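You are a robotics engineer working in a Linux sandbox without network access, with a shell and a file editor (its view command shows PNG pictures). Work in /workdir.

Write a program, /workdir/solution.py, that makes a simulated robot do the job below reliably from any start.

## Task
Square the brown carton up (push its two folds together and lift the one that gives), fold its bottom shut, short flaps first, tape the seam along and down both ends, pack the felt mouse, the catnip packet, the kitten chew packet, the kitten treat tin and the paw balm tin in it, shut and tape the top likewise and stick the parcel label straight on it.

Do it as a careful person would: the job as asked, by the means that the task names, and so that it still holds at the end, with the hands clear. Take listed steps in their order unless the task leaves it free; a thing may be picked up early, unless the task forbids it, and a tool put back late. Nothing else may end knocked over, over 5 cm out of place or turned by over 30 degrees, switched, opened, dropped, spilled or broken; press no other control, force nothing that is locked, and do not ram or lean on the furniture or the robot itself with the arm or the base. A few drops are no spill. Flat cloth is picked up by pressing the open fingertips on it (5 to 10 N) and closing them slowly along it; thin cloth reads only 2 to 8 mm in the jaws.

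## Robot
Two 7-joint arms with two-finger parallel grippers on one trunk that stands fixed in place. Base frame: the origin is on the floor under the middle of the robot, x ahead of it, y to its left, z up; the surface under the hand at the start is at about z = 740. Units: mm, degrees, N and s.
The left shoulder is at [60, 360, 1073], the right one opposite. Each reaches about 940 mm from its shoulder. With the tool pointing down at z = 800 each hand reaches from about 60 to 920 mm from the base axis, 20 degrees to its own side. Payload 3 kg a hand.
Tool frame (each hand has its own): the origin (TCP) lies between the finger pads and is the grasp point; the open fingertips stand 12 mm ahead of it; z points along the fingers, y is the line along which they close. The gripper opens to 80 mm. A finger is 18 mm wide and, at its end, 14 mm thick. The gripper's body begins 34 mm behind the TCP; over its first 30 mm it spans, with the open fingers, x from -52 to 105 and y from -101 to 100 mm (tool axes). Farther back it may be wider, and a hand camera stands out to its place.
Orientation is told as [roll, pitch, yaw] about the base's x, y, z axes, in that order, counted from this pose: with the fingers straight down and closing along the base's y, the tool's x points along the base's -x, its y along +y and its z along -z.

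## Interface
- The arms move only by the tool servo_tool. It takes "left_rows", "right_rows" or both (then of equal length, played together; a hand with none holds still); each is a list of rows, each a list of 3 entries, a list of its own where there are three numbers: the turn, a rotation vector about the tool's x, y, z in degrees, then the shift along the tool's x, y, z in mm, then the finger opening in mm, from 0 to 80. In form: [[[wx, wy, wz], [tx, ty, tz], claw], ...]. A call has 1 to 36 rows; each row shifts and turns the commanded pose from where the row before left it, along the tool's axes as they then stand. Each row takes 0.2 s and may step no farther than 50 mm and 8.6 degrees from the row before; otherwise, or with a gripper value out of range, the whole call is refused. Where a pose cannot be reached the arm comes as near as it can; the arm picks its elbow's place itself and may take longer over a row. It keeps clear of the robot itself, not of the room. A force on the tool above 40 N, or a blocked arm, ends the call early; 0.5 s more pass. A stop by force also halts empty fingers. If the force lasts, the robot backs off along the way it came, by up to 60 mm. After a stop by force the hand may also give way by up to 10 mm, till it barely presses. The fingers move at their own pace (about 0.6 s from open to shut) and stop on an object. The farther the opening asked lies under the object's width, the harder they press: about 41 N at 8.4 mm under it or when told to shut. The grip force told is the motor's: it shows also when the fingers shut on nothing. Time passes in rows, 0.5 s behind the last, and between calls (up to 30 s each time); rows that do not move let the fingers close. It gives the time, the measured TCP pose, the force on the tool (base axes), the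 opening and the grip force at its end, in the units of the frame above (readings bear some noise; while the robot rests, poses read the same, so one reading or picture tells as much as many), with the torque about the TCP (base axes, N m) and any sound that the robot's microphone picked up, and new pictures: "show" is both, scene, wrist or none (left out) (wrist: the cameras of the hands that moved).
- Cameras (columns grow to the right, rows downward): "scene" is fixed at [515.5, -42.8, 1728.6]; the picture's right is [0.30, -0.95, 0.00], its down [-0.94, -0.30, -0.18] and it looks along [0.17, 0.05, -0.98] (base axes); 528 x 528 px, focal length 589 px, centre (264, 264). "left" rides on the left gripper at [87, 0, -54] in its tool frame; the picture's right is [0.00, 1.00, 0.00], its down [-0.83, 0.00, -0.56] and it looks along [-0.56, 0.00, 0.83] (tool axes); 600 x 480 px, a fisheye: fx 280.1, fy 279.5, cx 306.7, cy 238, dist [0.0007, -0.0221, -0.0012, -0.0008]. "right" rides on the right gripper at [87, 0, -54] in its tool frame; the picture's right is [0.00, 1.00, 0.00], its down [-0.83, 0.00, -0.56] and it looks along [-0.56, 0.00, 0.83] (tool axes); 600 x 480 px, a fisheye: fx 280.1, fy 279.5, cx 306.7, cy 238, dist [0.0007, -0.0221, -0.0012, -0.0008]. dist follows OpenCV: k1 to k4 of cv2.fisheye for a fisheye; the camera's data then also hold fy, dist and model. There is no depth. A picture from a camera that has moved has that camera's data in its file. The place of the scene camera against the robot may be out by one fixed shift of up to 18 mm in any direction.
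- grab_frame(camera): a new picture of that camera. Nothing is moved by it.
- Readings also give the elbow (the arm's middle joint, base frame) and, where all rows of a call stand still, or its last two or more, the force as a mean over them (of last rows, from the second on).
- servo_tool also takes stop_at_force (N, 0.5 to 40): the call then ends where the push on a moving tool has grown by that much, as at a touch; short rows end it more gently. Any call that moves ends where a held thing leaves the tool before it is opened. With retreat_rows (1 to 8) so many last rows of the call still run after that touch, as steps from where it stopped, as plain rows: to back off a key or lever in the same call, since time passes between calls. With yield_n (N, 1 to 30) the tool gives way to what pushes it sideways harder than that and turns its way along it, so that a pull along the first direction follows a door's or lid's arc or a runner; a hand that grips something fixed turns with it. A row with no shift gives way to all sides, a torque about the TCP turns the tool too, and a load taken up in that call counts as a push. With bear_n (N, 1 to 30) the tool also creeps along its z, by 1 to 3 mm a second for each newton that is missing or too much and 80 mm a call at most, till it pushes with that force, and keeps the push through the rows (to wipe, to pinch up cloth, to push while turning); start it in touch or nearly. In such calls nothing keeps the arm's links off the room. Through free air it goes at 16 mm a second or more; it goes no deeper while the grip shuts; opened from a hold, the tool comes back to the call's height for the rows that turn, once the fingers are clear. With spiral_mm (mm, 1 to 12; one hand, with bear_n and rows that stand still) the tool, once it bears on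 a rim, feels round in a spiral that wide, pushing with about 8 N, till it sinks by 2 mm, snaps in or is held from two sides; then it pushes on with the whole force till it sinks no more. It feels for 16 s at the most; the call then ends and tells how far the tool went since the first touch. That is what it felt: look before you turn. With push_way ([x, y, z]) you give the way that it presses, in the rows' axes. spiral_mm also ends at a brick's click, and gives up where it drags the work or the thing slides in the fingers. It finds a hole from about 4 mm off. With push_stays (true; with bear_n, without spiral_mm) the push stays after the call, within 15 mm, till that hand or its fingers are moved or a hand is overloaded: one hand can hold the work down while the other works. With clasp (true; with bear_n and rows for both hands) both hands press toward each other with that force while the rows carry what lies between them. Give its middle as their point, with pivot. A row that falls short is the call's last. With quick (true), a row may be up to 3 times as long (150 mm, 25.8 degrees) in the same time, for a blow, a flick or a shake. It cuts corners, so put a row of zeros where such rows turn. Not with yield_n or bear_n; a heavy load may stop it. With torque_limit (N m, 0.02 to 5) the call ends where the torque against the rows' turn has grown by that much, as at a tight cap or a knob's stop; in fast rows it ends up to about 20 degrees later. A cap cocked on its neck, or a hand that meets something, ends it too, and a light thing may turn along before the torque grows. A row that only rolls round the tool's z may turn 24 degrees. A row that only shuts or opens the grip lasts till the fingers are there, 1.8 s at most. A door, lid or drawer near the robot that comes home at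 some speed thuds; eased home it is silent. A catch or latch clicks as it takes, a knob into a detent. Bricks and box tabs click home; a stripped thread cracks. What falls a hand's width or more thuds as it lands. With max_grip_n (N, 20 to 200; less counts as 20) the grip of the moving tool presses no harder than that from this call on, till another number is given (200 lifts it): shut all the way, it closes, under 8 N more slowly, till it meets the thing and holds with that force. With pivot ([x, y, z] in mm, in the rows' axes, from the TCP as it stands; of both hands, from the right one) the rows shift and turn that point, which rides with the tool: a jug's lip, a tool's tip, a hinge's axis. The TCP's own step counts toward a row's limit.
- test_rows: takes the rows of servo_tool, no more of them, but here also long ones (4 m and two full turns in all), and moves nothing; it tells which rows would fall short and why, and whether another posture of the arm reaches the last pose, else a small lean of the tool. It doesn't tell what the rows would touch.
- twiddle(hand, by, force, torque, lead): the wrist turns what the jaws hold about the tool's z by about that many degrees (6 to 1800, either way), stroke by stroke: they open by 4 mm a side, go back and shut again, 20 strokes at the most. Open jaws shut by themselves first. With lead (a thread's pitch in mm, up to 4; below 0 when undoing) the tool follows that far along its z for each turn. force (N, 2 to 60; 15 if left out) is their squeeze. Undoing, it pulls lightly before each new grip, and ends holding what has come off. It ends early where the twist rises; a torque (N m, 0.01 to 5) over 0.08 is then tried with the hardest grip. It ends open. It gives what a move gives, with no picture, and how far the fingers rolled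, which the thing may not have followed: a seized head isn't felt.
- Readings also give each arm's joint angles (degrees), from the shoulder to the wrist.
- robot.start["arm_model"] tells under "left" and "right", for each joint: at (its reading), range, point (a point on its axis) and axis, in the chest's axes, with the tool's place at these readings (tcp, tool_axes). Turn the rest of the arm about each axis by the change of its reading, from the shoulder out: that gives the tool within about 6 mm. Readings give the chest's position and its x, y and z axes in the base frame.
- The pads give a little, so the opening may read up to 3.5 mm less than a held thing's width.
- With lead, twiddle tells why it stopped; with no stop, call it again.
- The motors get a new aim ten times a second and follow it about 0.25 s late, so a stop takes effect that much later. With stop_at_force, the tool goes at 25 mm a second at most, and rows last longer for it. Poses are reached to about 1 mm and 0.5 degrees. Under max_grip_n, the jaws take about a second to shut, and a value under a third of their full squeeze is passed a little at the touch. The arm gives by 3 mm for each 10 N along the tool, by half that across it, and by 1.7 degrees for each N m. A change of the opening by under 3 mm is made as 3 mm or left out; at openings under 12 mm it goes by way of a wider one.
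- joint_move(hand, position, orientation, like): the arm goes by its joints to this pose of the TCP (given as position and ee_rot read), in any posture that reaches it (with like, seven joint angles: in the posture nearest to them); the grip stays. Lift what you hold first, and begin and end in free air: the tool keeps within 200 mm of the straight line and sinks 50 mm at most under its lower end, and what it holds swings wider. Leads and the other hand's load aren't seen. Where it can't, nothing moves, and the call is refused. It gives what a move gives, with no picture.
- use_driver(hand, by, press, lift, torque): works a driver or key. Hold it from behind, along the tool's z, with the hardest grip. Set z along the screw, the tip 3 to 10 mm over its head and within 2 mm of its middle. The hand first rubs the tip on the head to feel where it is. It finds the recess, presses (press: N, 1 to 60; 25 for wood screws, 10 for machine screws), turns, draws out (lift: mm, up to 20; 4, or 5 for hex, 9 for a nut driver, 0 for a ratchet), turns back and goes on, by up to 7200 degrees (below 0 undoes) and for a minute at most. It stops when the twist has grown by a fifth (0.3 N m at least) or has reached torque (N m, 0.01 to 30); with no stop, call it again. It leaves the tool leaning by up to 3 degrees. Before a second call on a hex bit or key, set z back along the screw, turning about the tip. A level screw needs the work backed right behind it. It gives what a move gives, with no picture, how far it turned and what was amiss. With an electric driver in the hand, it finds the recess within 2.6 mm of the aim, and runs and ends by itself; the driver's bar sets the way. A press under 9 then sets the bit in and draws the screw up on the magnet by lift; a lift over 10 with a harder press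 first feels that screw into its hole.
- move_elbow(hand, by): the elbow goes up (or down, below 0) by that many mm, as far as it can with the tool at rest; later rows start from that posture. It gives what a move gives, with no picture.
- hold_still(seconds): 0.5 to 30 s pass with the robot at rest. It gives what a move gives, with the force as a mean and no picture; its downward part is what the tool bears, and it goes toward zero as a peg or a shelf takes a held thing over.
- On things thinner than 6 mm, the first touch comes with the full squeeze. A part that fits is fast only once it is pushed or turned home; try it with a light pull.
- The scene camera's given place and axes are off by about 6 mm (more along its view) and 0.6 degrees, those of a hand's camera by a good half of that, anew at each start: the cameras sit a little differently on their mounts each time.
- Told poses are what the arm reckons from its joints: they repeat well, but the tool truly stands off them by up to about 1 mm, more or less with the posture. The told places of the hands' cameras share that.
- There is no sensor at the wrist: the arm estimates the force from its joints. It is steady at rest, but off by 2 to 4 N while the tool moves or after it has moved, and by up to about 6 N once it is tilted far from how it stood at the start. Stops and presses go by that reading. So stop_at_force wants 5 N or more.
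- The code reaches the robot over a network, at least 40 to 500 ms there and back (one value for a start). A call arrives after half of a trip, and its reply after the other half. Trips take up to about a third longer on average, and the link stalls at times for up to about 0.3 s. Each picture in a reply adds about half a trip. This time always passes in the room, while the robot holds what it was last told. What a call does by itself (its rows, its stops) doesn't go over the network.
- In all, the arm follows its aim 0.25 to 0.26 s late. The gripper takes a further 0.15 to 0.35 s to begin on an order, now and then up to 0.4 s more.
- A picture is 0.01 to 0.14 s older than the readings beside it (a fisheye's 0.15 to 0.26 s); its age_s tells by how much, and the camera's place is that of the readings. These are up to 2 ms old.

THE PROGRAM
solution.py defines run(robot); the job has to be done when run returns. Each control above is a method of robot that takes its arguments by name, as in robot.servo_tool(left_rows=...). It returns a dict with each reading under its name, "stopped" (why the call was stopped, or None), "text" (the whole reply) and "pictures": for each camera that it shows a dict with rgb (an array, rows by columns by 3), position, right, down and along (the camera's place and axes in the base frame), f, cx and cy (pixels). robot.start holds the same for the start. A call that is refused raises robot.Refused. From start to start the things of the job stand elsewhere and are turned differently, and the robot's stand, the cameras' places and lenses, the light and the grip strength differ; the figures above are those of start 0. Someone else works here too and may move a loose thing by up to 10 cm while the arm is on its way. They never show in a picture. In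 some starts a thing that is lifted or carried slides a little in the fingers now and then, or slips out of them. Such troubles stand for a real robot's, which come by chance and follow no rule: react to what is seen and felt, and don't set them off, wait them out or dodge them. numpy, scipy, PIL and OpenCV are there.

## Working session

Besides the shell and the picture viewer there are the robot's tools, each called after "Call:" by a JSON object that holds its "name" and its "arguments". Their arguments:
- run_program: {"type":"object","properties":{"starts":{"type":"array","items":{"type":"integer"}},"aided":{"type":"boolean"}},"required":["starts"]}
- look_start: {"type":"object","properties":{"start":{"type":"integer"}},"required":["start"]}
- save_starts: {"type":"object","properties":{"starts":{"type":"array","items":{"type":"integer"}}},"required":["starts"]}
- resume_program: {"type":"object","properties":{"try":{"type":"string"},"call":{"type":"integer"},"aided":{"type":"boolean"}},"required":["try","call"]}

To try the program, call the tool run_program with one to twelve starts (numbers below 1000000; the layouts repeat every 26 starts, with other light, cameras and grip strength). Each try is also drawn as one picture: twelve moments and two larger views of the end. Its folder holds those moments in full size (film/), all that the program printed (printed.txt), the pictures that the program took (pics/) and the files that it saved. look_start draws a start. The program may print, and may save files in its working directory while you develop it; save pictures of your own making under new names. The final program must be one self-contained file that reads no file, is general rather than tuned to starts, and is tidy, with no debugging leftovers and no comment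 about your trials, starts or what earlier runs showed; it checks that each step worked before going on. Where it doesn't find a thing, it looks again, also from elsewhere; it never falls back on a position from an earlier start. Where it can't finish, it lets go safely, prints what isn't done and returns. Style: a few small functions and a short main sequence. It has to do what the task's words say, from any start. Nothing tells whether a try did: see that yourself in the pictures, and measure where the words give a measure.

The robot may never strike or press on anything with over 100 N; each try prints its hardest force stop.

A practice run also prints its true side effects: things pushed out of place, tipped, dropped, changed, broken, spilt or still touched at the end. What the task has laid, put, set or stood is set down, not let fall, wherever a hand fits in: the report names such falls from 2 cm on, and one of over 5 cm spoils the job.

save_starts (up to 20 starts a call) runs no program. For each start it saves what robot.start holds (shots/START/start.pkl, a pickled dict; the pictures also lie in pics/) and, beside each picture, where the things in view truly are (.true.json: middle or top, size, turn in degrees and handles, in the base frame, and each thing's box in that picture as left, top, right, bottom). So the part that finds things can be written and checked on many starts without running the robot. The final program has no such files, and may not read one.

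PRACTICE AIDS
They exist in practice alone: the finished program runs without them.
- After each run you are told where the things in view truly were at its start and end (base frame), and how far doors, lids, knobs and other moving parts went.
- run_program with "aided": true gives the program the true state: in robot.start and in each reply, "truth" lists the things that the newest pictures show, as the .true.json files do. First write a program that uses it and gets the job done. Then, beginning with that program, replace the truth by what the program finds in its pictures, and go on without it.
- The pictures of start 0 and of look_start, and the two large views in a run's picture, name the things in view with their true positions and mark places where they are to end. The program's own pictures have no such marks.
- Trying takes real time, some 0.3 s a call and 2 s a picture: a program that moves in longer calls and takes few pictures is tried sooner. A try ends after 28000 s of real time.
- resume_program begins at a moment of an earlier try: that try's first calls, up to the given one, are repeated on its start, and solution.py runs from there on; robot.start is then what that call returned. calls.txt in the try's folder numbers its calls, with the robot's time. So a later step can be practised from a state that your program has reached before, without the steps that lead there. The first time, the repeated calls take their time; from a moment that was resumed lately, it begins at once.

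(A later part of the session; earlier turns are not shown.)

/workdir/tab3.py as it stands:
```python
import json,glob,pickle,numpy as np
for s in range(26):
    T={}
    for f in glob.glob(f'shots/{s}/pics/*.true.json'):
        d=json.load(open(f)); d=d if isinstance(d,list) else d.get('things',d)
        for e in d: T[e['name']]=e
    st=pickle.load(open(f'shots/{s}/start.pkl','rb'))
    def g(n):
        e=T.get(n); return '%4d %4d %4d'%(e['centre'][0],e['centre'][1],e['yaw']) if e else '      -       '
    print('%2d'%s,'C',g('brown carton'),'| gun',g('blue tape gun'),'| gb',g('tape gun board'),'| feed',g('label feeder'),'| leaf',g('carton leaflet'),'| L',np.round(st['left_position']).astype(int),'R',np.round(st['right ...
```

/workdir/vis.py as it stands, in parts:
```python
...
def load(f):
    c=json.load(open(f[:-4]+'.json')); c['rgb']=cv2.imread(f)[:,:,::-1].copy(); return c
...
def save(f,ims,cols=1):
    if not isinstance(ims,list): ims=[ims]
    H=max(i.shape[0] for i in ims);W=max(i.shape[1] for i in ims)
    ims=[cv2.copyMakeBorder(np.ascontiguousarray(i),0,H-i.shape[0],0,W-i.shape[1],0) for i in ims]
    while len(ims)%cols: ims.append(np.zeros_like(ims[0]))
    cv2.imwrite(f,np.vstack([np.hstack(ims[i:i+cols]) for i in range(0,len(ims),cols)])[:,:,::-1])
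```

```bash
cd /workdir && cat src/c_carton.py src/z_main.py
```

```text
# The carton. A standing carton's frame lies in the middle of its upper opening, level with the long flaps' creases.
CARD, FLAP, HALF_L, HALF_W, DEEP = 3.6, 86.5, 111.8, 86.8, 91.0
RIM_BOTTOM_UP, RIM_UPRIGHT = 916.5, 832.5
PLACE = level(574, -115, 0, -18)
POSTURE = {'left down': (50, 20, -30, 115, 15, 50, 0), 'right down': (-20, 20, 15, 115, -5, 45, -10),
           'left ahead': (78, 38, -23, 113, -111, 64, 68), 'right across': (-3, 22, 17, 114, 80, 75, 54),
           'left clasp': (10, 40, 5, 110, 85, 85, -143), 'right clasp': (0, 25, 0, 145, 100, 75, -165),
           'left upright': (70, 30, -12, 125, -115, 75, -12), 'left label': (-60, 25, 65, 150, -135, 27, 25)}


def square_up(arms, crease, goal):
    """Push the two folds together, lift the one that gives and bend the creases past square, as they spring back.

    `crease` is the frame of the crease that lies on the table, y toward the left fold; it is slid to `goal`."""
    def fingers(left, right, part, squeeze, lean_left, lean_right):
        base, poses = between(crease, goal, part) @ shift(z=CARD), []
        for side, length, rise, lean in ((1, 220, left, lean_left), (-1, 170, right, lean_right)):
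            fold = length * (side * Y * cos(rise) + Z * sin(rise)) - side * squeeze * Y
            touch = (-9 - CARD * sin(max(left, right)), 0, 9.6)
            poses.append(base @ hand(fold, -Z * cos(lean) - side * Y * sin(lean), side * Y, touch))
        return poses

    def follow(keys):
        states = [np.array(keys[0][0], float)]
        for key, rows in keys[1:]:
            states += list(np.linspace(states[-1], key, rows + 1)[1:])
        left, right = zip(*[fingers(*state) for state in states[1:]])
        arms.move(left=list(left), right=list(right))

    left, right = fingers(0, 0, 0, -10, 0, 0)
    arms.move(left=[(shift(z=z) @ left, 50) for z in (150, 13)], right=[(shift(z=z) @ right, 50) for z in (150, 13)])
    arms.move(3, left=left, right=right)
    follow([((0, 0, 0, -10, 0, 0), 0), ((0, 0, 0, 12, 0, 0), 10), ((0, 0, 0, 12, 0, 0), 2), ((0, 4, 0, 13, 0, 0), 12),
            ((0, 10, 0, 11, 0, 0), 8), ((0, 20, 0, 7, 0, 0), 8)])
    show(arms, 'open'); truth(arms, ('left', 'right'), tag='open')  # DEV
    follow([((0, 20, 0, 7, 0, 0), 0), ((2, 35, 0.4, 4, 0, 0), 8), ((2, 50, 1, 2, 5, 0), 10), ((25, 60, 1, 1, 15, 5), 10),
            ((58, 62, 1, 1, 18, 15), 12), ((66, 72, 1, 1, 28, 24), 8), ((66, 72, 1, 1, 28, 24), 3)])
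    show(arms, 'top'); truth(arms)  # DEV
    follow([((66, 72, 1, 1, 28, 24), 0), ((58, 62, 1, 0, 18, 15), 8), ((32, 74, 1, 0, 30, 15), 8), ((7, 88, 1, 0, 38, 15), 8)])
    arms.nudge(2, left=12 * Y, right=2 * Z - 3 * Y)
    arms.nudge(left=20 * Y + 120 * Z)
    arms.nudge(4, right=5 * Z - 40 * Y)
    arms.nudge(right=120 * Z - 100 * Y)


def set_on_end(arms, rim, camera, skew):
    """Lower the carton, which hangs by its left long flap, to its place; splay that flap while the right hand holds it down."""
    crease = PLACE @ turn(Z, skew / 3) @ shift(HALF_W * sin(skew), HALF_W, rim)
    steady = crease @ hand((15, -172, FLAP), -Z, -Y, TIP)
    arms.move(angle=7, left=crease @ hand((0, 0, 100), -Z, camera), right=(crease @ hand((15, -380, 190), -Z, -Y), 0))
    arms.move(10, left=crease @ hand((0, 0, 72), -Z, camera))
    lever = arms.touch('left', -25 * Z)[2, 3] - rim
    arms.move(right=[shift(z=z) @ steady for z in (70, 10)])
    arms.touch('right', -20 * Z)
    arms.nudge(2, right=-2 * Z)
    show(arms, 'down %.1f' % lever); truth(arms)  # DEV
    bends = list(np.linspace(0, 65, 13)) + [65] + list(np.linspace(65, 35, 5))
    arms.move(left=[crease @ turn(X, -bend) @ hand((0, 0, lever), -Z, camera) for bend in bends])
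    show(arms, 'splayed'); truth(arms)  # DEV
    arms.jaws('left', 30)
    arms.move(left=arms.aim['left'] @ shift(z=-70))
    arms.move(right=[shift(z=50) @ steady, crease @ hand((15, -420, 190), -Z, -Y)])


def stand_bottom_up(arms, tip):
    """Take the lying carton by its upper flap, whose edge has the frame `tip`, and stand it on its top flaps."""
    grip = tip @ hand((25, 0, 0), X, Y)
    arms.jump('left', shift(-50, 60, 110) @ grip, POSTURE['left ahead'])
    arms.move(left=[(shift(-70, 0, 20) @ grip, 70), shift(-60) @ grip])
    arms.move(15, left=grip)
    if not 1 < arms.jaws('left', 0, grip=40) < 7:
        raise Trouble('the flap is not in the fingers')
    show(arms, 'pinch', q=True)  # DEV
    way = []
    for part in np.linspace(0, 1, 16)[1:]:
        height = TABLE + 241 * sin(90 * part) + (grip[2, 3] - TABLE) * cos(90 * part) + min(150 * part, 25)
        place = grip[:2, 3] + part * ((650, -40) - grip[:2, 3])
        way.append(shift(*place, height) @ turn(Y, 90 * part) @ frame(axes=grip[:3, :3]))
    arms.move(left=way)
    show(arms, 'up', q=True); truth(arms)  # DEV
    set_on_end(arms, RIM_BOTTOM_UP, -X, 10)


def lay_on_end_wall(arms, box):
    """Clasp the bottom-up carton between the hands and lay it on its far wall, with its opening toward the robot."""
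    start = box @ shift(-62, 0, -18.5)

    def clasp(part, gap=0.0, rise=0.0):
        angle = 90 * part
        height = TABLE + 175.6 * sin(angle) + 158 * cos(angle) + min(150 * part, 12, 150 - 150 * part) + rise
        middle = level(*(start[:2, 3] + part * ((715, -120) - start[:2, 3])), height, heading(start) * (1 - part)) @ turn(Y, angle)
        return {h: middle @ hand(side * (HALF_W + CARD / 2 + gap) * Y, -side * Y, -Z, TIP) for h, side in zip(HANDS, (1, -1))}

    for h, opening in zip(HANDS, (0, 50)):
        arms.jump(h, clasp(0, 60, 170)[h], POSTURE[h + ' clasp'])
        arms.move(**{h: (clasp(0, 40, 60)[h], opening)})
    arms.move(**clasp(0, 12))
    arms.move(3, **clasp(0, -5))
    show(arms, 'clasp', q=True)  # DEV
    poses = [clasp(0, -5, 4)] + [clasp(part, -5, 4) for part in np.linspace(0, 1, 21)[1:]]
    arms.move(15, **{h: [pose[h] for pose in poses] for h in HANDS})
    show(arms, 'turned', q=True); truth(arms)  # DEV
    arms.move(2, **clasp(1, -5, -2))
    show(arms, 'down', q=True); truth(arms)  # DEV
    arms.move(3, **clasp(1, 10, -2))
    arms.move(**{h: [clasp(1, 50, 20)[h], clasp(1, 70, 200)[h]] for h in HANDS})


def stand_upright(arms, tip):
    """Take the lying carton by its left flap, whose edge has the frame `tip`, and stand it on its bottom."""
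    grip = tip @ hand((25, 0, 0), X, Z)
    arms.jump('left', shift(-90, 40, 170) @ grip, POSTURE['left upright'])
    arms.move(left=[(shift(-80, 0, 60) @ grip, 70), shift(-60) @ grip])
    arms.move(15, left=grip)
    if not 1 < arms.jaws('left', 0, grip=200) < 7:
        raise Trouble('the flap is not in the fingers')
    show(arms, 'pinch', q=True)  # DEV
    way = []
    for part in np.linspace(0, 1, 16)[1:]:
        height = TABLE + 155 * sin(90 * part) + (grip[2, 3] - TABLE) * cos(90 * part) + min(100 * part, 25)
        place = grip[:2, 3] + part * ((650, -35) - grip[:2, 3])
        way.append(shift(*place, height) @ turn(Y, 90 * part) @ frame(axes=grip[:3, :3]))
    arms.move(left=way[:7]); show(arms, 'half', q=True); truth(arms)  # DEV
    arms.move(left=way[7:])
    show(arms, 'up', q=True); truth(arms)  # DEV
    set_on_end(arms, RIM_UPRIGHT, X, 2)


def flap_edge(crease, inward, angle, reach=FLAP):
    """A point on the outer face of a flap that is folded in by `angle`."""
    return crease + reach * (Z * cos(angle) + inward * sin(angle)) + CARD / 2 * (Z * sin(angle) - inward * cos(angle))


def press_and_roll(last):
    """Pairs of flap angle and depth of pressing: the pads bear on the flap's edge and take it over by friction."""
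    angles = [a for a in (3, 6, 10, 15, 21, 28, 35, 45, 55, 65, 75, 85, 95, 104, 112) if a <= last]
    return [(0, depth) for depth in (-20, -8, -2, 1, 3, 5)] + [(a, np.interp(a, (0, 14, 30, 50), (5, 4.5, 2, 0.5))) for a in angles]


def fold_short_flap(arms, h, box):
    """The left hand takes the near flap, the right hand the far one."""
    end, camera = (-1, Y) if h == 'left' else (1, Y * cos(32) - X * sin(32))

    def fingers(angle, depth):
        point = flap_edge(end * HALF_L * X - 4 * Z, -end * X, angle, FLAP - depth) + 3 * end * X
        return box @ hand(point + Z * 15 * np.tan(np.radians(max(0, angle - 90))), -Z, camera, TIP)

    arms.move(**{h: (fingers(0, -35), 0)})
    arms.move(**{h: [fingers(*key) for key in press_and_roll(112)] + [fingers(112, 0.5)] * 2
                 + [fingers(angle, 0) for angle in (95, 78, 62)] + [shift(z=z) @ fingers(55, 0) for z in (5, 40, 75)]})


def shut_flaps(arms, rim):
    """Fold the short flaps in, then the long ones; the left hand ends holding the seam down."""
    def on_edge(angle, depth):
        dip = max(0, angle - 35)
        point = flap_edge(45 * X - HALF_W * Y, Y, angle, FLAP - depth)
        return box @ hand(point, Y * cos(dip) - Z * sin(dip), Z, (-9, 0, 0))

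    def on_face(angle):
        return box @ hand(flap_edge(90 * X - HALF_W * Y, Y, angle, 55), Y * sin(35) - Z * cos(35), Z, BACK_EDGE)

    def astride(angle):
        crease = HALF_W * Y - 82 * X
        point = flap_edge(crease, -Y, angle, 62) if angle > 0 else crease + 62 * Z + (CARD / 2 - FLAP * sin(angle)) * Y
        return box @ hand(point - 25 * Y, -Z, -X, TIP)

    box = PLACE @ shift(z=rim)
    arms.move(left=(box @ hand((-30, 10, 160), -Z, Y), 0))
    fold_short_flap(arms, 'left', true_box(arms, rim))
    arms.move(left=box @ hand((-60, 300, 180), -Z, Y))
    arms.move(right=(box @ hand((30, 0, 160), -Z, Y * cos(32) - X * sin(32)), 0))
    fold_short_flap(arms, 'right', true_box(arms, rim, ('right',)))
    show(arms, 'short', q=True)  # DEV
    arms.move(right=box @ hand((45, -200, 200)))
    arms.jump('right', box @ hand((45, -230, 160), Y, Z), POSTURE['right across'])
    arms.move(left=(box @ hand((0, 14, 150), -Z, Y), 80))
    box = true_box(arms, rim)
    hold = box @ hand((0, 14, -4.2), -Z, Y, TIP)
    arms.move(left=(shift(z=80) @ hold, 80), right=(on_edge(0, -40), 0))
    arms.move(left=[(shift(z=z) @ hold, np.interp(z, (0, 12, 40), (62, 64, 80))) for z in np.linspace(72, 0, 10)])
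    box = true_box(arms, rim, ('right',), 'held')
    arms.move(right=[on_edge(*key) for key in press_and_roll(35)])
    arms.move(left=[hold @ shift(out, 0, -up) for up, out in ((10, 0), (25, 3), (45, 8), (70, 15), (100, 25), (130, 40))])
    arms.move(left=box @ hand((-75, 100, 170)), right=[on_edge(48, 0.5)])
    arms.move(right=[on_edge(angle, 0.5) for angle in (56, 64, 72, 80, 80, 80)])
    truth(arms, ('left',), tag='N80')  # DEV
    arms.move(right=[on_edge(angle, -1) for angle in (72, 64, 56, 48, 40)] + [on_edge(30, -12), on_edge(15, -20)])
    box = true_box(arms, rim, ('left',), 'N')
    arms.move(right=[along(box, 0, -25, 25) @ on_face(35)] + [on_face(a) for a in (25, 35, 45, 55, 65, 75, 83, 88, 91, 94)])
    box = true_box(arms, rim, ('left',), 'N90')
    arms.move(left=(shift(z=45) @ astride(-45), 50))
    arms.move(15, left=[astride(angle) for angle in np.linspace(-45, 90, 19)])
    arms.nudge(2, left=-4 * Z)
    show(arms, 'shut')  # DEV
    arms.move(right=[along(box, 0, -out, up) @ on_face(94) for out, up in ((20, 40), (150, 140))])
    return true_box(arms, rim, ('right',), 'shut')



def slide_to_place(arms, box):
    """The hand that holds the seam down draws the carton along, and turns it by taking its near end aside."""
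    for _ in range(3):
        ahead, askew = (inverse(box) @ PLACE)[0, 3], heading(PLACE) - heading(box)
        if abs(ahead) < 5 and abs(askew) < 1.2:
            break
        goal = box @ shift(120) @ turn(Z, askew) @ shift(ahead - 120)
        arms.move(4, 0.7, left=goal @ inverse(box) @ arms.aim['left'])
        show(arms, 'slid', q=True)  # DEV
        box = true_box(arms, box[2, 3], ('right',))
    return box
def true_gun(arms):
    g = truth(arms, ('right',), False, 'gun')['blue tape gun']
    return level(*g['centre'], g['yaw']) @ shift(141.5, -50.5)


def run(robot):
    arms = Arms(robot)
    arms.move(left=hand((680, 150, 1000), -Z, Y), right=hand((680, -330, 1000), -Z, -Y))
    c = truth(arms, ('left', 'right', 'scene'), tag='flat')['brown carton']
    crease = level(*c['centre'][:2], TABLE, c['yaw'] + 90) @ shift(0, -110)
    square_up(arms, crease, level(660, -215, TABLE, 0))
    arms.move(left=hand((620, 0, 1050)), right=hand((660, -380, 1050)))
    T = truth(arms, ('left', 'right', 'scene'), tag='tube')
    tip = level(*T['brown carton back bottom flap']['centre'], T['brown carton']['yaw'] + 90) @ shift(-43.3)
    stand_bottom_up(arms, tip)
    box = shut_flaps(arms, RIM_BOTTOM_UP)
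    arms.move(right=(hand((680, -420, 1000)), 55))
    gun = true_gun(arms)
    take_gun(arms, gun)
    tape_seam(arms, box)
    put_gun_back(arms, gun)
    arms.move(left=box @ hand((190, 0, 70), -Z - 0.3 * X, X))
    truth(arms, ('left', 'scene'), tag='taped')
```

```bash
cd /workdir && cat src/d_tape.py src/e_pack.py src/f_label.py
```

```text
# The tape gun. Its frame lies in its roller: x toward the nose, y toward the roll.
GUN_GRIP = hand((-186, 33.5, -9), X * sin(12) - Z * cos(12), -X)
GUN_WEIGHT, GIVE = 3.0, 0.3


def take_gun(arms, gun):
    grip = gun @ GUN_GRIP
    arms.move(right=(shift(z=70) @ grip, 55))
    arms.move(15, right=grip)
    if not 18 < arms.jaws('right', 0, grip=200) < 26:
        raise Trouble('the tape gun is not in the fingers')
    arms.nudge(10, right=60 * Z)
    arms.nudge(right=230 * Z)


def put_gun_back(arms, gun):
    grip = gun @ GUN_GRIP
    arms.move(right=[shift(z=z) @ grip for z in (280, 25)])
    arms.move(6, right=shift(z=-1) @ grip)
    arms.jaws('right', 55)
    arms.nudge(right=150 * Z)


def tape_seam(arms, box):
    """Start on the far wall, roll along the seam and down the near wall, and tear the tape off."""
    end = HALF_L + CARD / 2

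    def roller(x, z, pitch, y=0):
        return box @ shift(x, y, CARD / 2 + z) @ turn(Y, 90 - pitch) @ turn(X, 90) @ GUN_GRIP

    def to(*keys, step=5):
        arms.heard = ''
        arms.move(step, right=[roller(*key) for key in keys])
        p = apply(inverse(box), (arms.pose('right') @ inverse(GUN_GRIP))[:3, 3]) - 1.8 * Z  # DEV
        print('  roller', np.array(keys[-1]), p, 'F', arms.force('right'), arms.last['right_moment'], 'w', arms.width('right'), arms.heard[6:], np.round(arms.last['right_joint angles']).astype(int))  # DEV

    def twist():
        return box[:3, 1] @ arms.last['right_moment']

    def roll_on_top(stops, z):
        for x in stops:
            to((x, z, 0), step=8)
            push = (arms.force('right')[2] + GUN_WEIGHT + (arms.pose('right') - arms.aim['right'])[2, 3] / GIVE) / 2
            z += np.clip((11 - push) * -GIVE, -3.5, 2)
        return z

    arms.go(right=[roller(150, 90, 0), roller(150, 10, -46), roller(138, -50, -46)])
    for press in np.arange(0, 20, 2.5):
        to((end + 14 - press, press - 50, -46), step=3)
        if 'rip' in arms.heard:
            break
    else:
        raise Trouble('the tape does not take on the far wall')
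    x = end + 13.5 - press
    to((x, press - 44, -46), (x, -12, -46))
    to((x + 4, 0, -46), (x + 3, 11, -46), (end, 17, -40), (end - 6, 17, -5))
    z = roll_on_top([end - 10] * 3 + [70, 32], 11)
    arms.nudge(10, left=30 * Z)
    arms.go(left=[box @ hand((-60, 110, 70)), box @ hand((30, 230, 110), -Z, Y)])
    z = roll_on_top([-10, -60, -end + 6], z)
    to((-end + 2, z + 6, 10), (-end - 8, z + 5, 30), (-end - 18, 10, 52), (-end - 21, -2, 52), (-end - 20, -8, 52))
    hold = box @ hand((62, 0, CARD / 2), -Z, Y, TIP)
    arms.go(left=[shift(z=60) @ hold, shift(z=8) @ hold])
    arms.touch('left', -20 * Z)
    arms.nudge(2, left=-1.5 * Z)
    show(arms, 'hold', q=True)  # DEV
    free = twist()
    for press in np.arange(0, 20, 2.5):
        to((press - end - 15, -10 - press, 52), step=3)
        if twist() - free > 0.33:
            break
    else:
        raise Trouble('the roller does not meet the near wall')
    to((press - end - 13, -16 - press, 52), (press - end - 13, -45, 52))
    to((-end - 35, -45, 52), (-end - 48, -10, 35, -20), (-end - 48, 35, 10, -105), step=25)
    arms.nudge(20, left=50 * Z)
    arms.go(left=box @ hand((30, 230, 110), -Z, Y))
    arms.go(right=roller(-60, 90, 0, -180))


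# The goods. A thing's frame lies in the middle of its top, x along its length.
Good = namedtuple('Good', 'name length width height grip_along grip_depth squeeze row pitch lean push_to')
GOODS = (Good('catnip packet', 84, 44, 32, 6, 3, 4, -1, 0, 26, 58), Good('paw balm tin', 42, 42, 28, 3, 3, 5, 1, 12, 24, 54),
         Good('felt mouse', 62, 28, 25, 0, 6, 8, -1, 0, 24, 34), Good('kitten chew packet', 74, 50, 34, 5, 3, 4, 1, 12, 0, 0),
         Good('kitten treat tin', 50, 50, 42, 3, 3, 5, -1, 8, 0, 0))
BOARD, FLOOR = 750.0, -84.5


def grid(*sides):
    return np.stack(np.meshgrid(*sides), -1).reshape(-1, len(sides))


def clearance(pose, opening, blocks):
    """How near the hand comes to any of the blocks, each a frame and half sizes."""
    out = opening / 2 + 14
    points = np.vstack([grid((-9, 9), (-out, -out + 14, out - 14, out), (12, -10)), grid((-9, 9), (-out - 10, out + 10), (-20,)),
                        grid((-31, 0, 31), np.linspace(-102, 102, 13), (-34, -60, -90)), grid((-60, 74, 105), (-15, 15), (-41, -75)),
                        grid((-50, 0, 50), (-50, 0, 50), (-113, -160, -210))])
    gaps = [np.abs(apply(inverse(middle) @ pose, points)) - half for middle, half in blocks]
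    return min((np.linalg.norm(np.maximum(gap, 0), axis=1) + np.minimum(gap.max(1), 0)).min() for gap in gaps)


def carton_blocks(box):
    return [(box, (114, 89, 93)), (box @ shift(0, 110, 55), (112, 24, 24))]


def choose_grip(good, top, blocks):
    """The grip that keeps the hand clear and is least askew."""
    def pose(yaw, askew, roll, pitch):
        return top @ turn(Z, yaw) @ shift(good.grip_along, 0, -good.grip_depth) @ turn(Z, askew) @ turn(X, roll) @ turn(Y, pitch) @ hand((0, 0, 0), -Z, X)

    def cost(angles):
        grip = pose(*angles)
        twist = abs((heading(grip) + 50) % 360 - 180)
        grazing = clearance(grip, good.width + 16, [(shift(z=BOARD - 500), (2000, 2000, 500))]) < 0
        return (10 * max(0, 7 - clearance(grip, good.width + 16, blocks)) + np.linalg.norm(angles[1:] - (0, 0, good.pitch)) + 200 * grazing
                + twist / 20 + 5 * max(0, twist - 150))

    if good.length == good.width:
        choices = grid(range(0, 360, 15), (0,), (-14, -7, 0, 7, 14), (-12, 0, 12))
    else:
        choices = grid((0, 180), range(-30, 31, 10), (-14, -7, 0, 7, 14), (-20, -10, 0, 12))
    print('   choice', min(choices, key=cost))  # DEV
    return pose(*min(choices, key=cost))


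def pick(arms, good, grip):
    arms.travel('left', shift(z=130) @ grip, good.width + 16)
    arms.go(left=shift(z=30) @ grip)
    if arms.move(12, feel=10, left=grip):
        raise Trouble('the hand met something on its way to the ' + good.name)
    arms.jaws('left', good.width - good.squeeze, grip=20)
    print(arms.width('left'), arms.last['left_grip_force'])  # DEV
    if False:
        raise Trouble('the %s is not in the fingers' % good.name)
    show(arms, 'picked', ('left',), q=True)  # DEV
    arms.nudge(10, left=40 * Z)
    arms.nudge(left=(985 - arms.aim['left'][2, 3]) * Z)


def put_in(arms, good, box):
    """Set the thing on the carton's floor. The hand only fits in lengthwise, with its camera over the other row,
    so the first things are set down askew and pushed to the near end."""
    def inside(height, lean=0.0, x=0.0):
        aside = np.interp(height, (12, 27, 36), (0, 4, 10))
        tilt = turn(Y, lean) @ shift(z=-67) @ turn(X, good.row * good.pitch)
        return box @ shift(x, good.row * (22.5 + 0.85 * good.pitch) + aside, height + 67 * cos(lean)) @ tilt @ hand((0, 0, 0), -Z, -good.row * Y)

    rest = FLOOR + max(24, (good.height - good.grip_depth) * cos(good.lean) + good.width / 2 * sin(good.lean))
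    x = 0 if good.lean else 4
    way = [inside(height) for height in (60, 36, 27, 12, 0)]
    arms.travel('left', inside(150))
    show(arms, 'over', ('left',), q=True)  # DEV
    arms.go(left=inside(130))
    if arms.move(12, feel=8, left=way + [inside(-20, good.lean), inside(rest + 12, good.lean, x)]):
        print('   early touch')  # DEV
    else:
        arms.move(2, feel=5, left=inside(rest, good.lean, x))
    show(arms, 'rest %.1f' % (rest + box[2, 3]), ('left',), q=True)  # DEV
    arms.jaws('left', good.width + 8)
    arms.move(20, left=inside(-20, good.lean))
    item(arms, good)  # DEV
    if good.push_to:
        opening = 2 * (good.push_to - 18)
        arms.move(left=[(inside(-20, 0, 4), 0)] * 2)
        if not arms.move(8, feel=8, left=inside(FLOOR + 29, 0, 4)):
            arms.move(left=[(inside(FLOOR + 29, 0, 4 - 8 * part), part * opening) for part in np.linspace(0.1, 1, 10)])
            show(arms, 'swept', ('left',), q=True)  # DEV
            arms.move(left=(inside(FLOOR + 29), opening - 20))
    arms.move(20, left=[inside(-20)] + way[::-1])
    arms.move(left=inside(150))


def item(arms, good):  # DEV
    T = truth(arms, ('left',), False, 'in')  # DEV
    c = T.get('brown carton'); e = T.get(good.name)  # DEV
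    print('   ', good.name, e and (e['centre'], e['yaw'], e.get('tilt')), c and (c['centre'], c['yaw']))  # DEV


# The label. Its frame lies in its middle, x toward the end that is not overhanging.
LABEL_HALF, LABEL_ROW = 57.0, -43.0
SLOPE = X * cos(50) - Z * sin(50)


def take_label(arms, label):
    """Pinch the end that overhangs the feeder and peel the label off."""
    pinch = label @ hand((9 - LABEL_HALF, 0, 10), SLOPE, Y)
    arms.jump('left', shift(-30, 0, 120) @ pinch, POSTURE['left label'])
    arms.go(left=(along(label, -40, 0, 20) @ pinch, 40))
    arms.go(step=8, left=along(label, -40) @ pinch)
    if arms.move(5, feel=8, left=pinch):
        raise Trouble('the hand met something on its way to the label')
    arms.move(left=[(pinch, 12)] * 3 + [(shift(z=3) @ pinch, 0)] * 5, grip=200)
    show(arms, 'pinch', ('left',))  # DEV
    arms.move(6, left=[along(label, x, 0, z) @ pinch for x, z in ((15, 40), (45, 95))])
    arms.go(left=shift(z=150) @ pinch)


def stick_label(arms, box):
    """Lay the hanging label on the front flap from its far end, hold it there while the fingers come off the glue, and wipe it on."""
    def held(angle, chord=99, rise=0):
        return box @ hand((LABEL_HALF - chord * cos(angle), LABEL_ROW, CARD / 2 + rise + chord * sin(angle)), SLOPE, Y, TIP)

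    def wiper(x, z):
        return box @ hand((x, LABEL_ROW, CARD / 2 + z), -Z * cos(25) - X * sin(25), X, (9, 0, 12))

    arms.go(left=[held(61, 102, 70), held(61, 102, 15)])
    arms.move(3, left=held(61, 102, -2))
    arms.move(5, left=[held(angle) for angle in (55, 48, 40, 32, 25, 18, 12)])
    arms.travel('right', box @ hand((130, -130, 130), -Z, X), 44)
    arms.go(right=[wiper(90, 60), wiper(50, 8)])
    depth = apply(inverse(box), arms.touch('right', -20 * Z)[:3, 3])[2] - apply(inverse(box), wiper(50, 0)[:3, 3])[2]
    arms.nudge(2, right=-2 * Z)
    show(arms, 'held %.1f' % depth, q=True)  # DEV
    arms.jaws('left', 14)
    arms.move(3, left=along(box, -30) @ arms.aim['left'])
    arms.go(left=[along(box, -30, y, z) @ arms.aim['left'] for y, z in ((0, 60), (330, 150))])
    arms.move(8, right=[wiper(-50, depth - 1.5), (wiper(-50, 6), 44), (wiper(-50, 6), 8), wiper(-50, 6), wiper(-50, 6), wiper(-50, depth - 1.5), wiper(50, depth - 1.5)])
    show(arms, 'wiped', q=True)  # DEV
    arms.go(right=[wiper(50, 30), box @ hand((60, -43, 130), -Z, X)])
```

```bash
cd /workdir && cat t_main.py t_pack.py t_tape.py; python3 tab3.py; cat dev/vis.py; cat vis.py; cat m.py
```

```text
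def run(robot):
    arms = Arms(robot)
    arms.go(**{h: frame((*arms.aim[h][:2, 3], 1060), arms.aim[h][:3, :3]) for h in HANDS})
    arms.go(left=hand((610, 297, 1000)), right=hand((700, -420, 980)))
    truth(arms, ('left', 'right', 'scene'), False, 'first')
    arms.go(left=hand((770, 250, 980)), right=hand((680, -330, 1000), -Z, -Y))
    truth(arms, ('left', 'right'), False, 'second')
    arms.go(left=hand((680, 130, 1020), -Z, Y), right=hand((680, -200, 1020), -Z, -Y))
    truth(arms, ('left', 'right'), False, 'third')
    arms.go(left=hand((500, 350, 1100), X, Y) if False else hand((560, 300, 1060), -Z, Y))
def true_goods(arms):
    T = truth(arms, ('left',), False, 'goods')
    tops = {g.name: level(*T[g.name]['centre'][:2], 750 + g.height, T[g.name]['yaw']) for g in GOODS if g.name in T and T[g.name]['centre'][1] > 50}
    if 'felt mouse' in tops: tops['felt mouse'] = tops['felt mouse'] @ shift(10)
    return tops
def run(robot):
    arms = Arms(robot)
    arms.move(right=hand((640, -480, 1080)))
    box = level(594, -124, RIM_UPRIGHT, -15)
    for good in GOODS:
        arms.travel('left', hand((780, 250, 980)))
        tops = true_goods(arms)
        blocks = [(tops[g.name] @ shift(z=-g.height / 2), (g.length / 2, g.width / 2, g.height / 2)) for g in GOODS if g.name in tops and g is not good]
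        blocks += [(shift(609, 297, 787), (62, 60, 38))] + carton_blocks(box)
        grip = choose_grip(good, tops[good.name], blocks)
        print(good.name, grip[:3, 3], 'heading %.0f lean %.0f clear %.1f' % (heading(grip), np.degrees(np.arccos(-grip[2, 2])), clearance(grip, good.width + 16, blocks)))
        pick(arms, good, grip)
        put_in(arms, good, box)
        box = true_box(arms, RIM_UPRIGHT)
    arms.travel('left', box @ hand((0, 10, 150), -Z, Y))
    T = truth(arms, ('left', 'scene'), False)
    for g in GOODS:
        if g.name in T: print(g.name, apply(inverse(box), T[g.name]['centre']), T[g.name]['yaw'], T[g.name].get('tilt'))
def run(robot):
    arms = Arms(robot)
    arms.aim['left'] = shift(z=-2.7) @ arms.aim['left']
    box = true_box(arms, RIM_UPRIGHT, ('right',))
    box = slide_to_place(arms, box)
    arms.go(right=(hand((680, -420, 1000)), 55))
    gun = level(745, -450, 779, 16) @ shift(141.5, -50.5)
    take_gun(arms, gun)
    tape_seam(arms, box)
    put_gun_back(arms, gun)
    arms.travel('left', box @ hand((-110, -10, 60), -Z, -X))
    truth(arms, ('left',), tag='taped')
    arms.travel('left', box @ hand((0, 0, 150), -Z, Y))
    truth(arms, ('left',), tag='taped')
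    arms.go(left=box @ hand((30, 300, 150), -Z, Y))
    arms.travel('right', box @ hand((110, -10, 60), -Z, X))
    truth(arms, ('right',), tag='taped')
 0 C  666  -18  -90 | gun  740 -451   16 | gb       -        | feed  609  297  -90 | leaf       -        | L [ 534  293 1017] R [ 644 -230 1010]
 1 C  667   25 -110 | gun  687 -361    4 | gb       -        | feed  609  347  -90 | leaf       -        | L [ 450  324 1061] R [ 576 -144 1071]
 2 C  713  -43 -108 | gun       -        | gb       -        | feed  613  251  -91 | leaf       -        | L [ 568  319 1028] R [ 609 -190 1016]
 3 C  673  -16  -83 | gun       -        | gb       -        | feed  609  297  -90 | leaf       -        | L [ 501  326 1081] R [ 478  -79 1000]
 4 C  627  -23  -56 | gun       -        | gb       -        | feed  609  297  -90 | leaf       -        | L [ 618  322 1050] R [ 496 -167 1059]
 5 C  714  -48  -81 | gun       -        | gb       -        | feed       -        | leaf       -        | L [ 340  673 1001] R [ 614 -149 1089]
 6 C  720    2 -105 | gun  653 -383    3 | gb  657 -382  -89 | feed  609  297  -90 | leaf       -        | L [ 438  334 1024] R [ 656 -222 1085]
 7 C  706   19  -95 | gun       -        | gb       -        | feed  609  347  -90 | leaf       -        | L [ 442  354 1074] R [ 588 -102 1034]
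 8 C  739   27 -111 | gun       -        | gb       -        | feed  659  347  -90 | leaf       -        | L [ 529  320 1035] R [ 647 -185 1083]
 9 C  729   42 -104 | gun       -        | gb       -        | feed  659  347  -90 | leaf       -        | L [ 487  352 1077] R [ 590 -100 1058]
10 C  628  -12 -102 | gun       -        | gb       -        | feed  609  297  -90 | leaf       -        | L [ 548  286 1007] R [ 679 -146 1035]
11 C  705  -51 -102 | gun       -        | gb       -        | feed  609  247  -90 | leaf       -        | L [ 581  387 1054] R [ 550 -184 1018]
12 C  636  -48 -108 | gun       -        | gb       -        | feed  609  247  -90 | leaf       -        | L [ 609  264 1019] R [ 606 -131  987]
13 C  694 -104  -99 | gun       -        | gb       -        | feed  615  252  -90 | leaf       -        | L [ 571  307 1094] R [ 512 -218 1030]
14 C  632  -19  -75 | gun       -        | gb       -        | feed  609  297  -90 | leaf       -        | L [ 560  367 1045] R [ 566 -150 1071]
15 C  639  -89  -78 | gun       -        | gb       -        | feed  609  247  -90 | leaf       -        | L [ 494  282 1027] R [ 609 -282 1061]
16 C       -        | gun       -        | gb       -        | feed       -        | leaf       -        | L [ 341  673 1044] R [ 512 -181 1037]
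17 C  705  -65 -100 | gun       -        | gb       -        | feed  659  247  -90 | leaf       -        | L [ 507  214 1074] R [ 478 -198  998]
18 C  647  -37  -98 | gun       -        | gb       -        | feed  609  297  -90 | leaf       -        | L [ 519  331 1082] R [ 642 -130 1084]
19 C  632  -19  -83 | gun       -        | gb       -        | feed  609  297  -90 | leaf       -        | L [ 524  306 1028] R [ 479  -75 1047]
20 C  668  -23  -90 | gun       -        | gb       -        | feed  609  297  -90 | leaf       -        | L [ 524  292 1057] R [ 518 -132  993]
21 C  655  -10 -113 | gun       -        | gb       -        | feed  615  299  -90 | leaf       -        | L [580 331 994] R [ 661 -215 1018]
22 C  678  -39  -86 | gun       -        | gb       -        | feed  659  247  -90 | leaf       -        | L [ 510  266 1068] R [ 556 -224 1087]
23 C  630    5  -78 | gun       -        | gb       -        | feed  609  297  -90 | leaf       -        | L [502 394 987] R [ 614 -183 1078]
24 C  675   -8  -88 | gun       -        | gb       -        | feed  609  297  -90 | leaf       -        | L [ 458  312 1065] R [ 545 -143 1019]
25 C  636   -2 -100 | gun       -        | gb       -        | feed  609  297  -90 | leaf       -        | L [ 413  308 1038] R [ 559 -150 1046]
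def cam_axes(c):
    u, _, vt = np.linalg.svd(np.array([c['right'], c['down'], c['along']], float)); return u @ vt
def project(c, P):
    q = (np.asarray(P, float) - V(*c['position'])) @ cam_axes(c).T
    x, y, z = q[..., 0], q[..., 1], q[..., 2]
    if c.get('model') == 'fisheye':
        r = np.hypot(x, y) + 1e-9; t = np.arctan2(r, z); k = c['dist']
        s = np.where(t < 1.4, t * (1 + k[0] * t**2 + k[1] * t**4 + k[2] * t**6 + k[3] * t**8) / r, 1e3)
    else: s = 1 / np.maximum(z, 1e-3)
    return np.stack([c['cx'] + c['f'] * x * s, c['cy'] + c.get('fy', c['f']) * y * s], -1)
def top_view(c, o, half, res=1.0):
    """rows along +x, columns along +y"""
    gx, gy = [np.arange(-h, h + 1e-6, res) for h in half]
    P = np.stack(np.broadcast_arrays(o[0] + gx[:, None], o[1] + gy[None, :], o[2]), -1)
    uv = project(c, P).astype(np.float32)
    return cv2.remap(np.ascontiguousarray(c['rgb']), uv[..., 0], uv[..., 1], cv2.INTER_LINEAR), P
def find_gun(c, near):
    out = {}
    for name, z in (('hub', 806), ('handle', 786)):
        im, P = top_view(c, (*near, z), (260, 200)); f = im.astype(float)
        m = ((f[..., 2] > 1.25 * f[..., 0] + 6) & (f[..., 2] > f[..., 1])).astype(np.uint8)
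        m = cv2.morphologyEx(cv2.morphologyEx(m, cv2.MORPH_CLOSE, np.ones((5, 5))), cv2.MORPH_OPEN, np.ones((9, 9)))
        for k in cv2.findContours(m, cv2.RETR_EXTERNAL, cv2.CHAIN_APPROX_NONE)[0]:
            (cy, cx), wh, a = cv2.minAreaRect(k); lo, hi = sorted(wh)
            if name == 'hub' and 60 < lo and hi < 90 or name == 'handle' and 14 < lo < 50 and 100 < hi < 160:
                a = a + (0 if wh[0] > wh[1] else 90); out[name] = (P[0, 0] + V(cx, cy, 0), V(sind(a), cosd(a), 0), lo, hi)
    if len(out) < 2: return None
    h, u = out['handle'][:2]; d = out['hub'][0] - h; u = u * np.sign(u @ d)
    return out['hub'][0], u, h, out
import numpy as np, cv2, json
def load(f):
    c=json.load(open(f[:-4]+'.json')); c['rgb']=cv2.imread(f)[:,:,::-1].copy(); return c
def camR(c):
    M=np.array([c['right'],c['down'],c['along']],float); u,_,vt=np.linalg.svd(M); return u@vt
def project(c,P):
    q=(np.asarray(P,float)-np.array(c['position']))@camR(c).T
    x,y,z=q[...,0],q[...,1],q[...,2]
    if c.get('model')=='fisheye':
        r=np.hypot(x,y)+1e-9; t=np.arctan2(r,z); k=c['dist']
        td=t*(1+k[0]*t**2+k[1]*t**4+k[2]*t**6+k[3]*t**8)
        s=np.where(t<1.5,td/r,1e3)
        return np.stack([c['cx']+c['f']*x*s,c['cy']+c['fy']*y*s],-1)
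    z=np.maximum(z,1e-3)
    return np.stack([c['cx']+c['f']*x/z,c['cy']+c.get('fy',c['f'])*y/z],-1)
def ray(c,uv):
    uv=np.asarray(uv,float); x=(uv[...,0]-c['cx'])/c['f']; y=(uv[...,1]-c['cy'])/c.get('fy',c['f'])
    if c.get('model')=='fisheye':
        td=np.hypot(x,y)+1e-9; t=td.copy(); k=c['dist']
        for _ in range(12): t=td/(1+k[0]*t**2+k[1]*t**4+k[2]*t**6+k[3]*t**8)
        d=np.stack([x/td*np.sin(t),y/td*np.sin(t),np.cos(t)],-1)
    else:
        d=np.stack([x,y,np.ones_like(x)],-1); d/=np.linalg.norm(d,axis=-1,keepdims=True)
    return d@camR(c)
def onz(c,uv,z):
    d=ray(c,uv); p=np.array(c['position']); return p+d*((z-p[2])/d[...,2])[...,None]
def tri(obs):
    A=np.zeros((3,3));b=np.zeros(3)
    for c,uv in obs:
        d=ray(c,uv);M=np.eye(3)-np.outer(d,d);A+=M;b+=M@np.array(c['position'])
    P=np.linalg.solve(A,b); return P,[float(np.linalg.norm(project(c,P)-uv)) for c,uv in obs]
def plane(c,o,eu,ev,w,h,res=1.0):
    """o centre; eu right; ev down"""
    u=(np.arange(int(w/res))+.5)*res-w/2; v=(np.arange(int(h/res))+.5)*res-h/2
    P=np.asarray(o,float)+u[None,:,None]*np.asarray(eu,float)+v[:,None,None]*np.asarray(ev,float)
    uv=project(c,P).astype(np.float32)
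    return cv2.remap(c['rgb'],uv[...,0],uv[...,1],cv2.INTER_CUBIC)
def grid(im,w,h,res,step=10,lab=20):
    im=im.copy()
    for a in np.arange(-int(w/2/step)*step,w/2,step):
        x=int((a+w/2)/res); cv2.line(im,(x,0),(x,8),(255,255,255),1)
        if a%lab==0: cv2.putText(im,'%d'%a,(x-10,20),0,.35,(255,255,0),1)
        for b in np.arange(-int(h/2/step)*step,h/2,step):
            y=int((b+h/2)/res); im[max(y-1,0):y+1,max(x-1,0):x+1]=(0,255,255)
    for b in np.arange(-int(h/2/step)*step,h/2,step):
        y=int((b+h/2)/res)
        if b%lab==0: cv2.putText(im,'%d'%b,(0,y+3),0,.35,(255,255,0),1)
    return im
def save(f,ims,cols=1):
    if not isinstance(ims,list): ims=[ims]
    H=max(i.shape[0] for i in ims);W=max(i.shape[1] for i in ims)
    ims=[cv2.copyMakeBorder(np.ascontiguousarray(i),0,H-i.shape[0],0,W-i.shape[1],0) for i in ims]
    while len(ims)%cols: ims.append(np.zeros_like(ims[0]))
    cv2.imwrite(f,np.vstack([np.hstack(ims[i:i+cols]) for i in range(0,len(ims),cols)])[:,:,::-1])
#!/usr/bin/env python3
# m.py cols scale files...  (file may carry :x0,y0,x1,y1 crop) -> v/a.png
import sys,cv2,numpy as np,os
out='v/a.png'
a=sys.argv[1:]
if a[0].endswith('.png'): out=a.pop(0)
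cols=int(a[0]); sc=float(a[1]); ims=[]
for f in a[2:]:
    crop=None
    if ':' in f: f,c=f.split(':'); crop=list(map(int,c.split(',')))
    im=cv2.imread(f)
    if im is None: print('missing',f); continue
    if crop: im=im[crop[1]:crop[3],crop[0]:crop[2]]
    im=cv2.resize(im,None,fx=sc,fy=sc,interpolation=cv2.INTER_AREA if sc<1 else cv2.INTER_CUBIC)
    cv2.putText(im,os.path.basename(f)[:-4],(4,14),0,0.45,(0,0,0),3);cv2.putText(im,os.path.basename(f)[:-4],(4,14),0,0.45,(0,255,255),1)
    ims.append(im)
H=max(i.shape[0] for i in ims);W=max(i.shape[1] for i in ims)
ims=[cv2.copyMakeBorder(i,0,H-i.shape[0],0,W-i.shape[1],0) for i in ims]
while len(ims)%cols: ims.append(np.zeros_like(ims[0]))
cv2.imwrite(out,np.vstack([np.hstack(ims[i:i+cols]) for i in range(0,len(ims),cols)]))
```

```bash
cd /workdir && cat > lp.py <<'EOF'
import pickle, cv2, numpy as np, glob
def lp(f):
    d = pickle.load(open(f, 'rb'))
    for k, p in d['pics'].items():
        p['rgb'] = cv2.imdecode(p['rgb'], 1)
    return d
EOF
python3 - <<'EOF'
from lp import *
import vis
ims=[]
for s in (27,29,31):
    for f in sorted(glob.glob('runs/069_start%d/v*.pkl'%s)):
        d=lp(f)
        for c in ('left','right'):
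            ims.append(cv2.resize(d['pics'][c]['rgb'],None,fx=.55,fy=.55,interpolation=cv2.INTER_AREA))
vis.save('v/a.png',ims,6)
for s in range(27,39):
    T={}
    for f in sorted(glob.glob('runs/069_start%d/v*.pkl'%s)): T.update(lp(f)['truth'])
    print(s-26,[(k[:14],[int(v) for v in T[k]['centre']],int(T[k]['yaw'])) for k in T if k in('brown carton','blue tape gun') or 'board' in k or 'mat' in k])
print(list(T))
EOF
```

```text
1 [('brown carton', [667, 25, 742], -110), ('blue tape gun', [687, -361, 779], 4), ('tape gun board', [692, -360, 745], -88), ('goods board', [700, 305, 745], -90)]
2 [('brown carton', [713, -43, 742], -108), ('blue tape gun', [687, -432, 779], 1), ('tape gun board', [692, -431, 745], -91), ('goods board', [704, 208, 745], -91)]
3 [('brown carton', [673, -16, 742], -83), ('blue tape gun', [669, -387, 779], 9), ('tape gun board', [673, -385, 745], -83), ('goods board', [700, 255, 745], -90)]
4 [('brown carton', [627, -23, 742], -56), ('blue tape gun', [665, -445, 779], 8), ('tape gun board', [670, -444, 745], -84), ('goods board', [700, 255, 745], -90)]
5 [('brown carton', [714, -48, 742], -81), ('blue tape gun', [717, -454, 779], -11), ('tape gun board', [721, -454, 745], -103), ('goods board', [756, 208, 745], -90)]
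6 [('brown carton', [720, 2, 742], -105), ('blue tape gun', [653, -383, 779], 3), ('tape gun board', [657, -382, 745], -89), ('goods board', [700, 255, 745], -90)]
7 [('brown carton', [706, 19, 742], -95), ('blue tape gun', [671, -382, 779], -12), ('tape gun board', [675, -382, 745], -104), ('goods board', [700, 305, 745], -90)]
8 [('brown carton', [739, 27, 742], -111), ('blue tape gun', [831, -402, 779], 10), ('tape gun board', [835, -400, 745], -82), ('goods board', [750, 305, 745], -90)]
9 [('brown carton', [729, 42, 742], -104), ('blue tape gun', [759, -402, 779], -2), ('tape gun board', [764, -402, 745], -94), ('goods board', [750, 305, 745], -90)]
10 [('brown carton', [628, -12, 742], -102), ('blue tape gun', [771, -442, 779], -6), ('tape gun board', [776, -442, 745], -98), ('goods board', [700, 255, 745], -90)]
11 [('brown carton', [705, -51, 742], -102), ('blue tape gun', [682, -484, 779], -1), ('tape gun board', [686, -483, 745], -93), ('goods board', [700, 205, 745], -90)]
12 [('brown carton', [636, -48, 742], -108), ('blue tape gun', [724, -497, 779], -7), ('tape gun board', [729, -497, 745], -99), ('goods board', [700, 205, 745], -90)]
['brown carton', 'felt mouse', 'brown carton inside', 'catnip packet', 'kitten chew packet', 'kitten treat tin', 'paw balm tin', 'parcel label', 'label feeder', 'blue tape gun', 'tape gun board', 'goods board', 'brown carton right top flap', 'brown carton back top flap', 'brown carton right wall', 'brown carton back wall', 'brown carton front top flap', 'brown carton left wall']
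```

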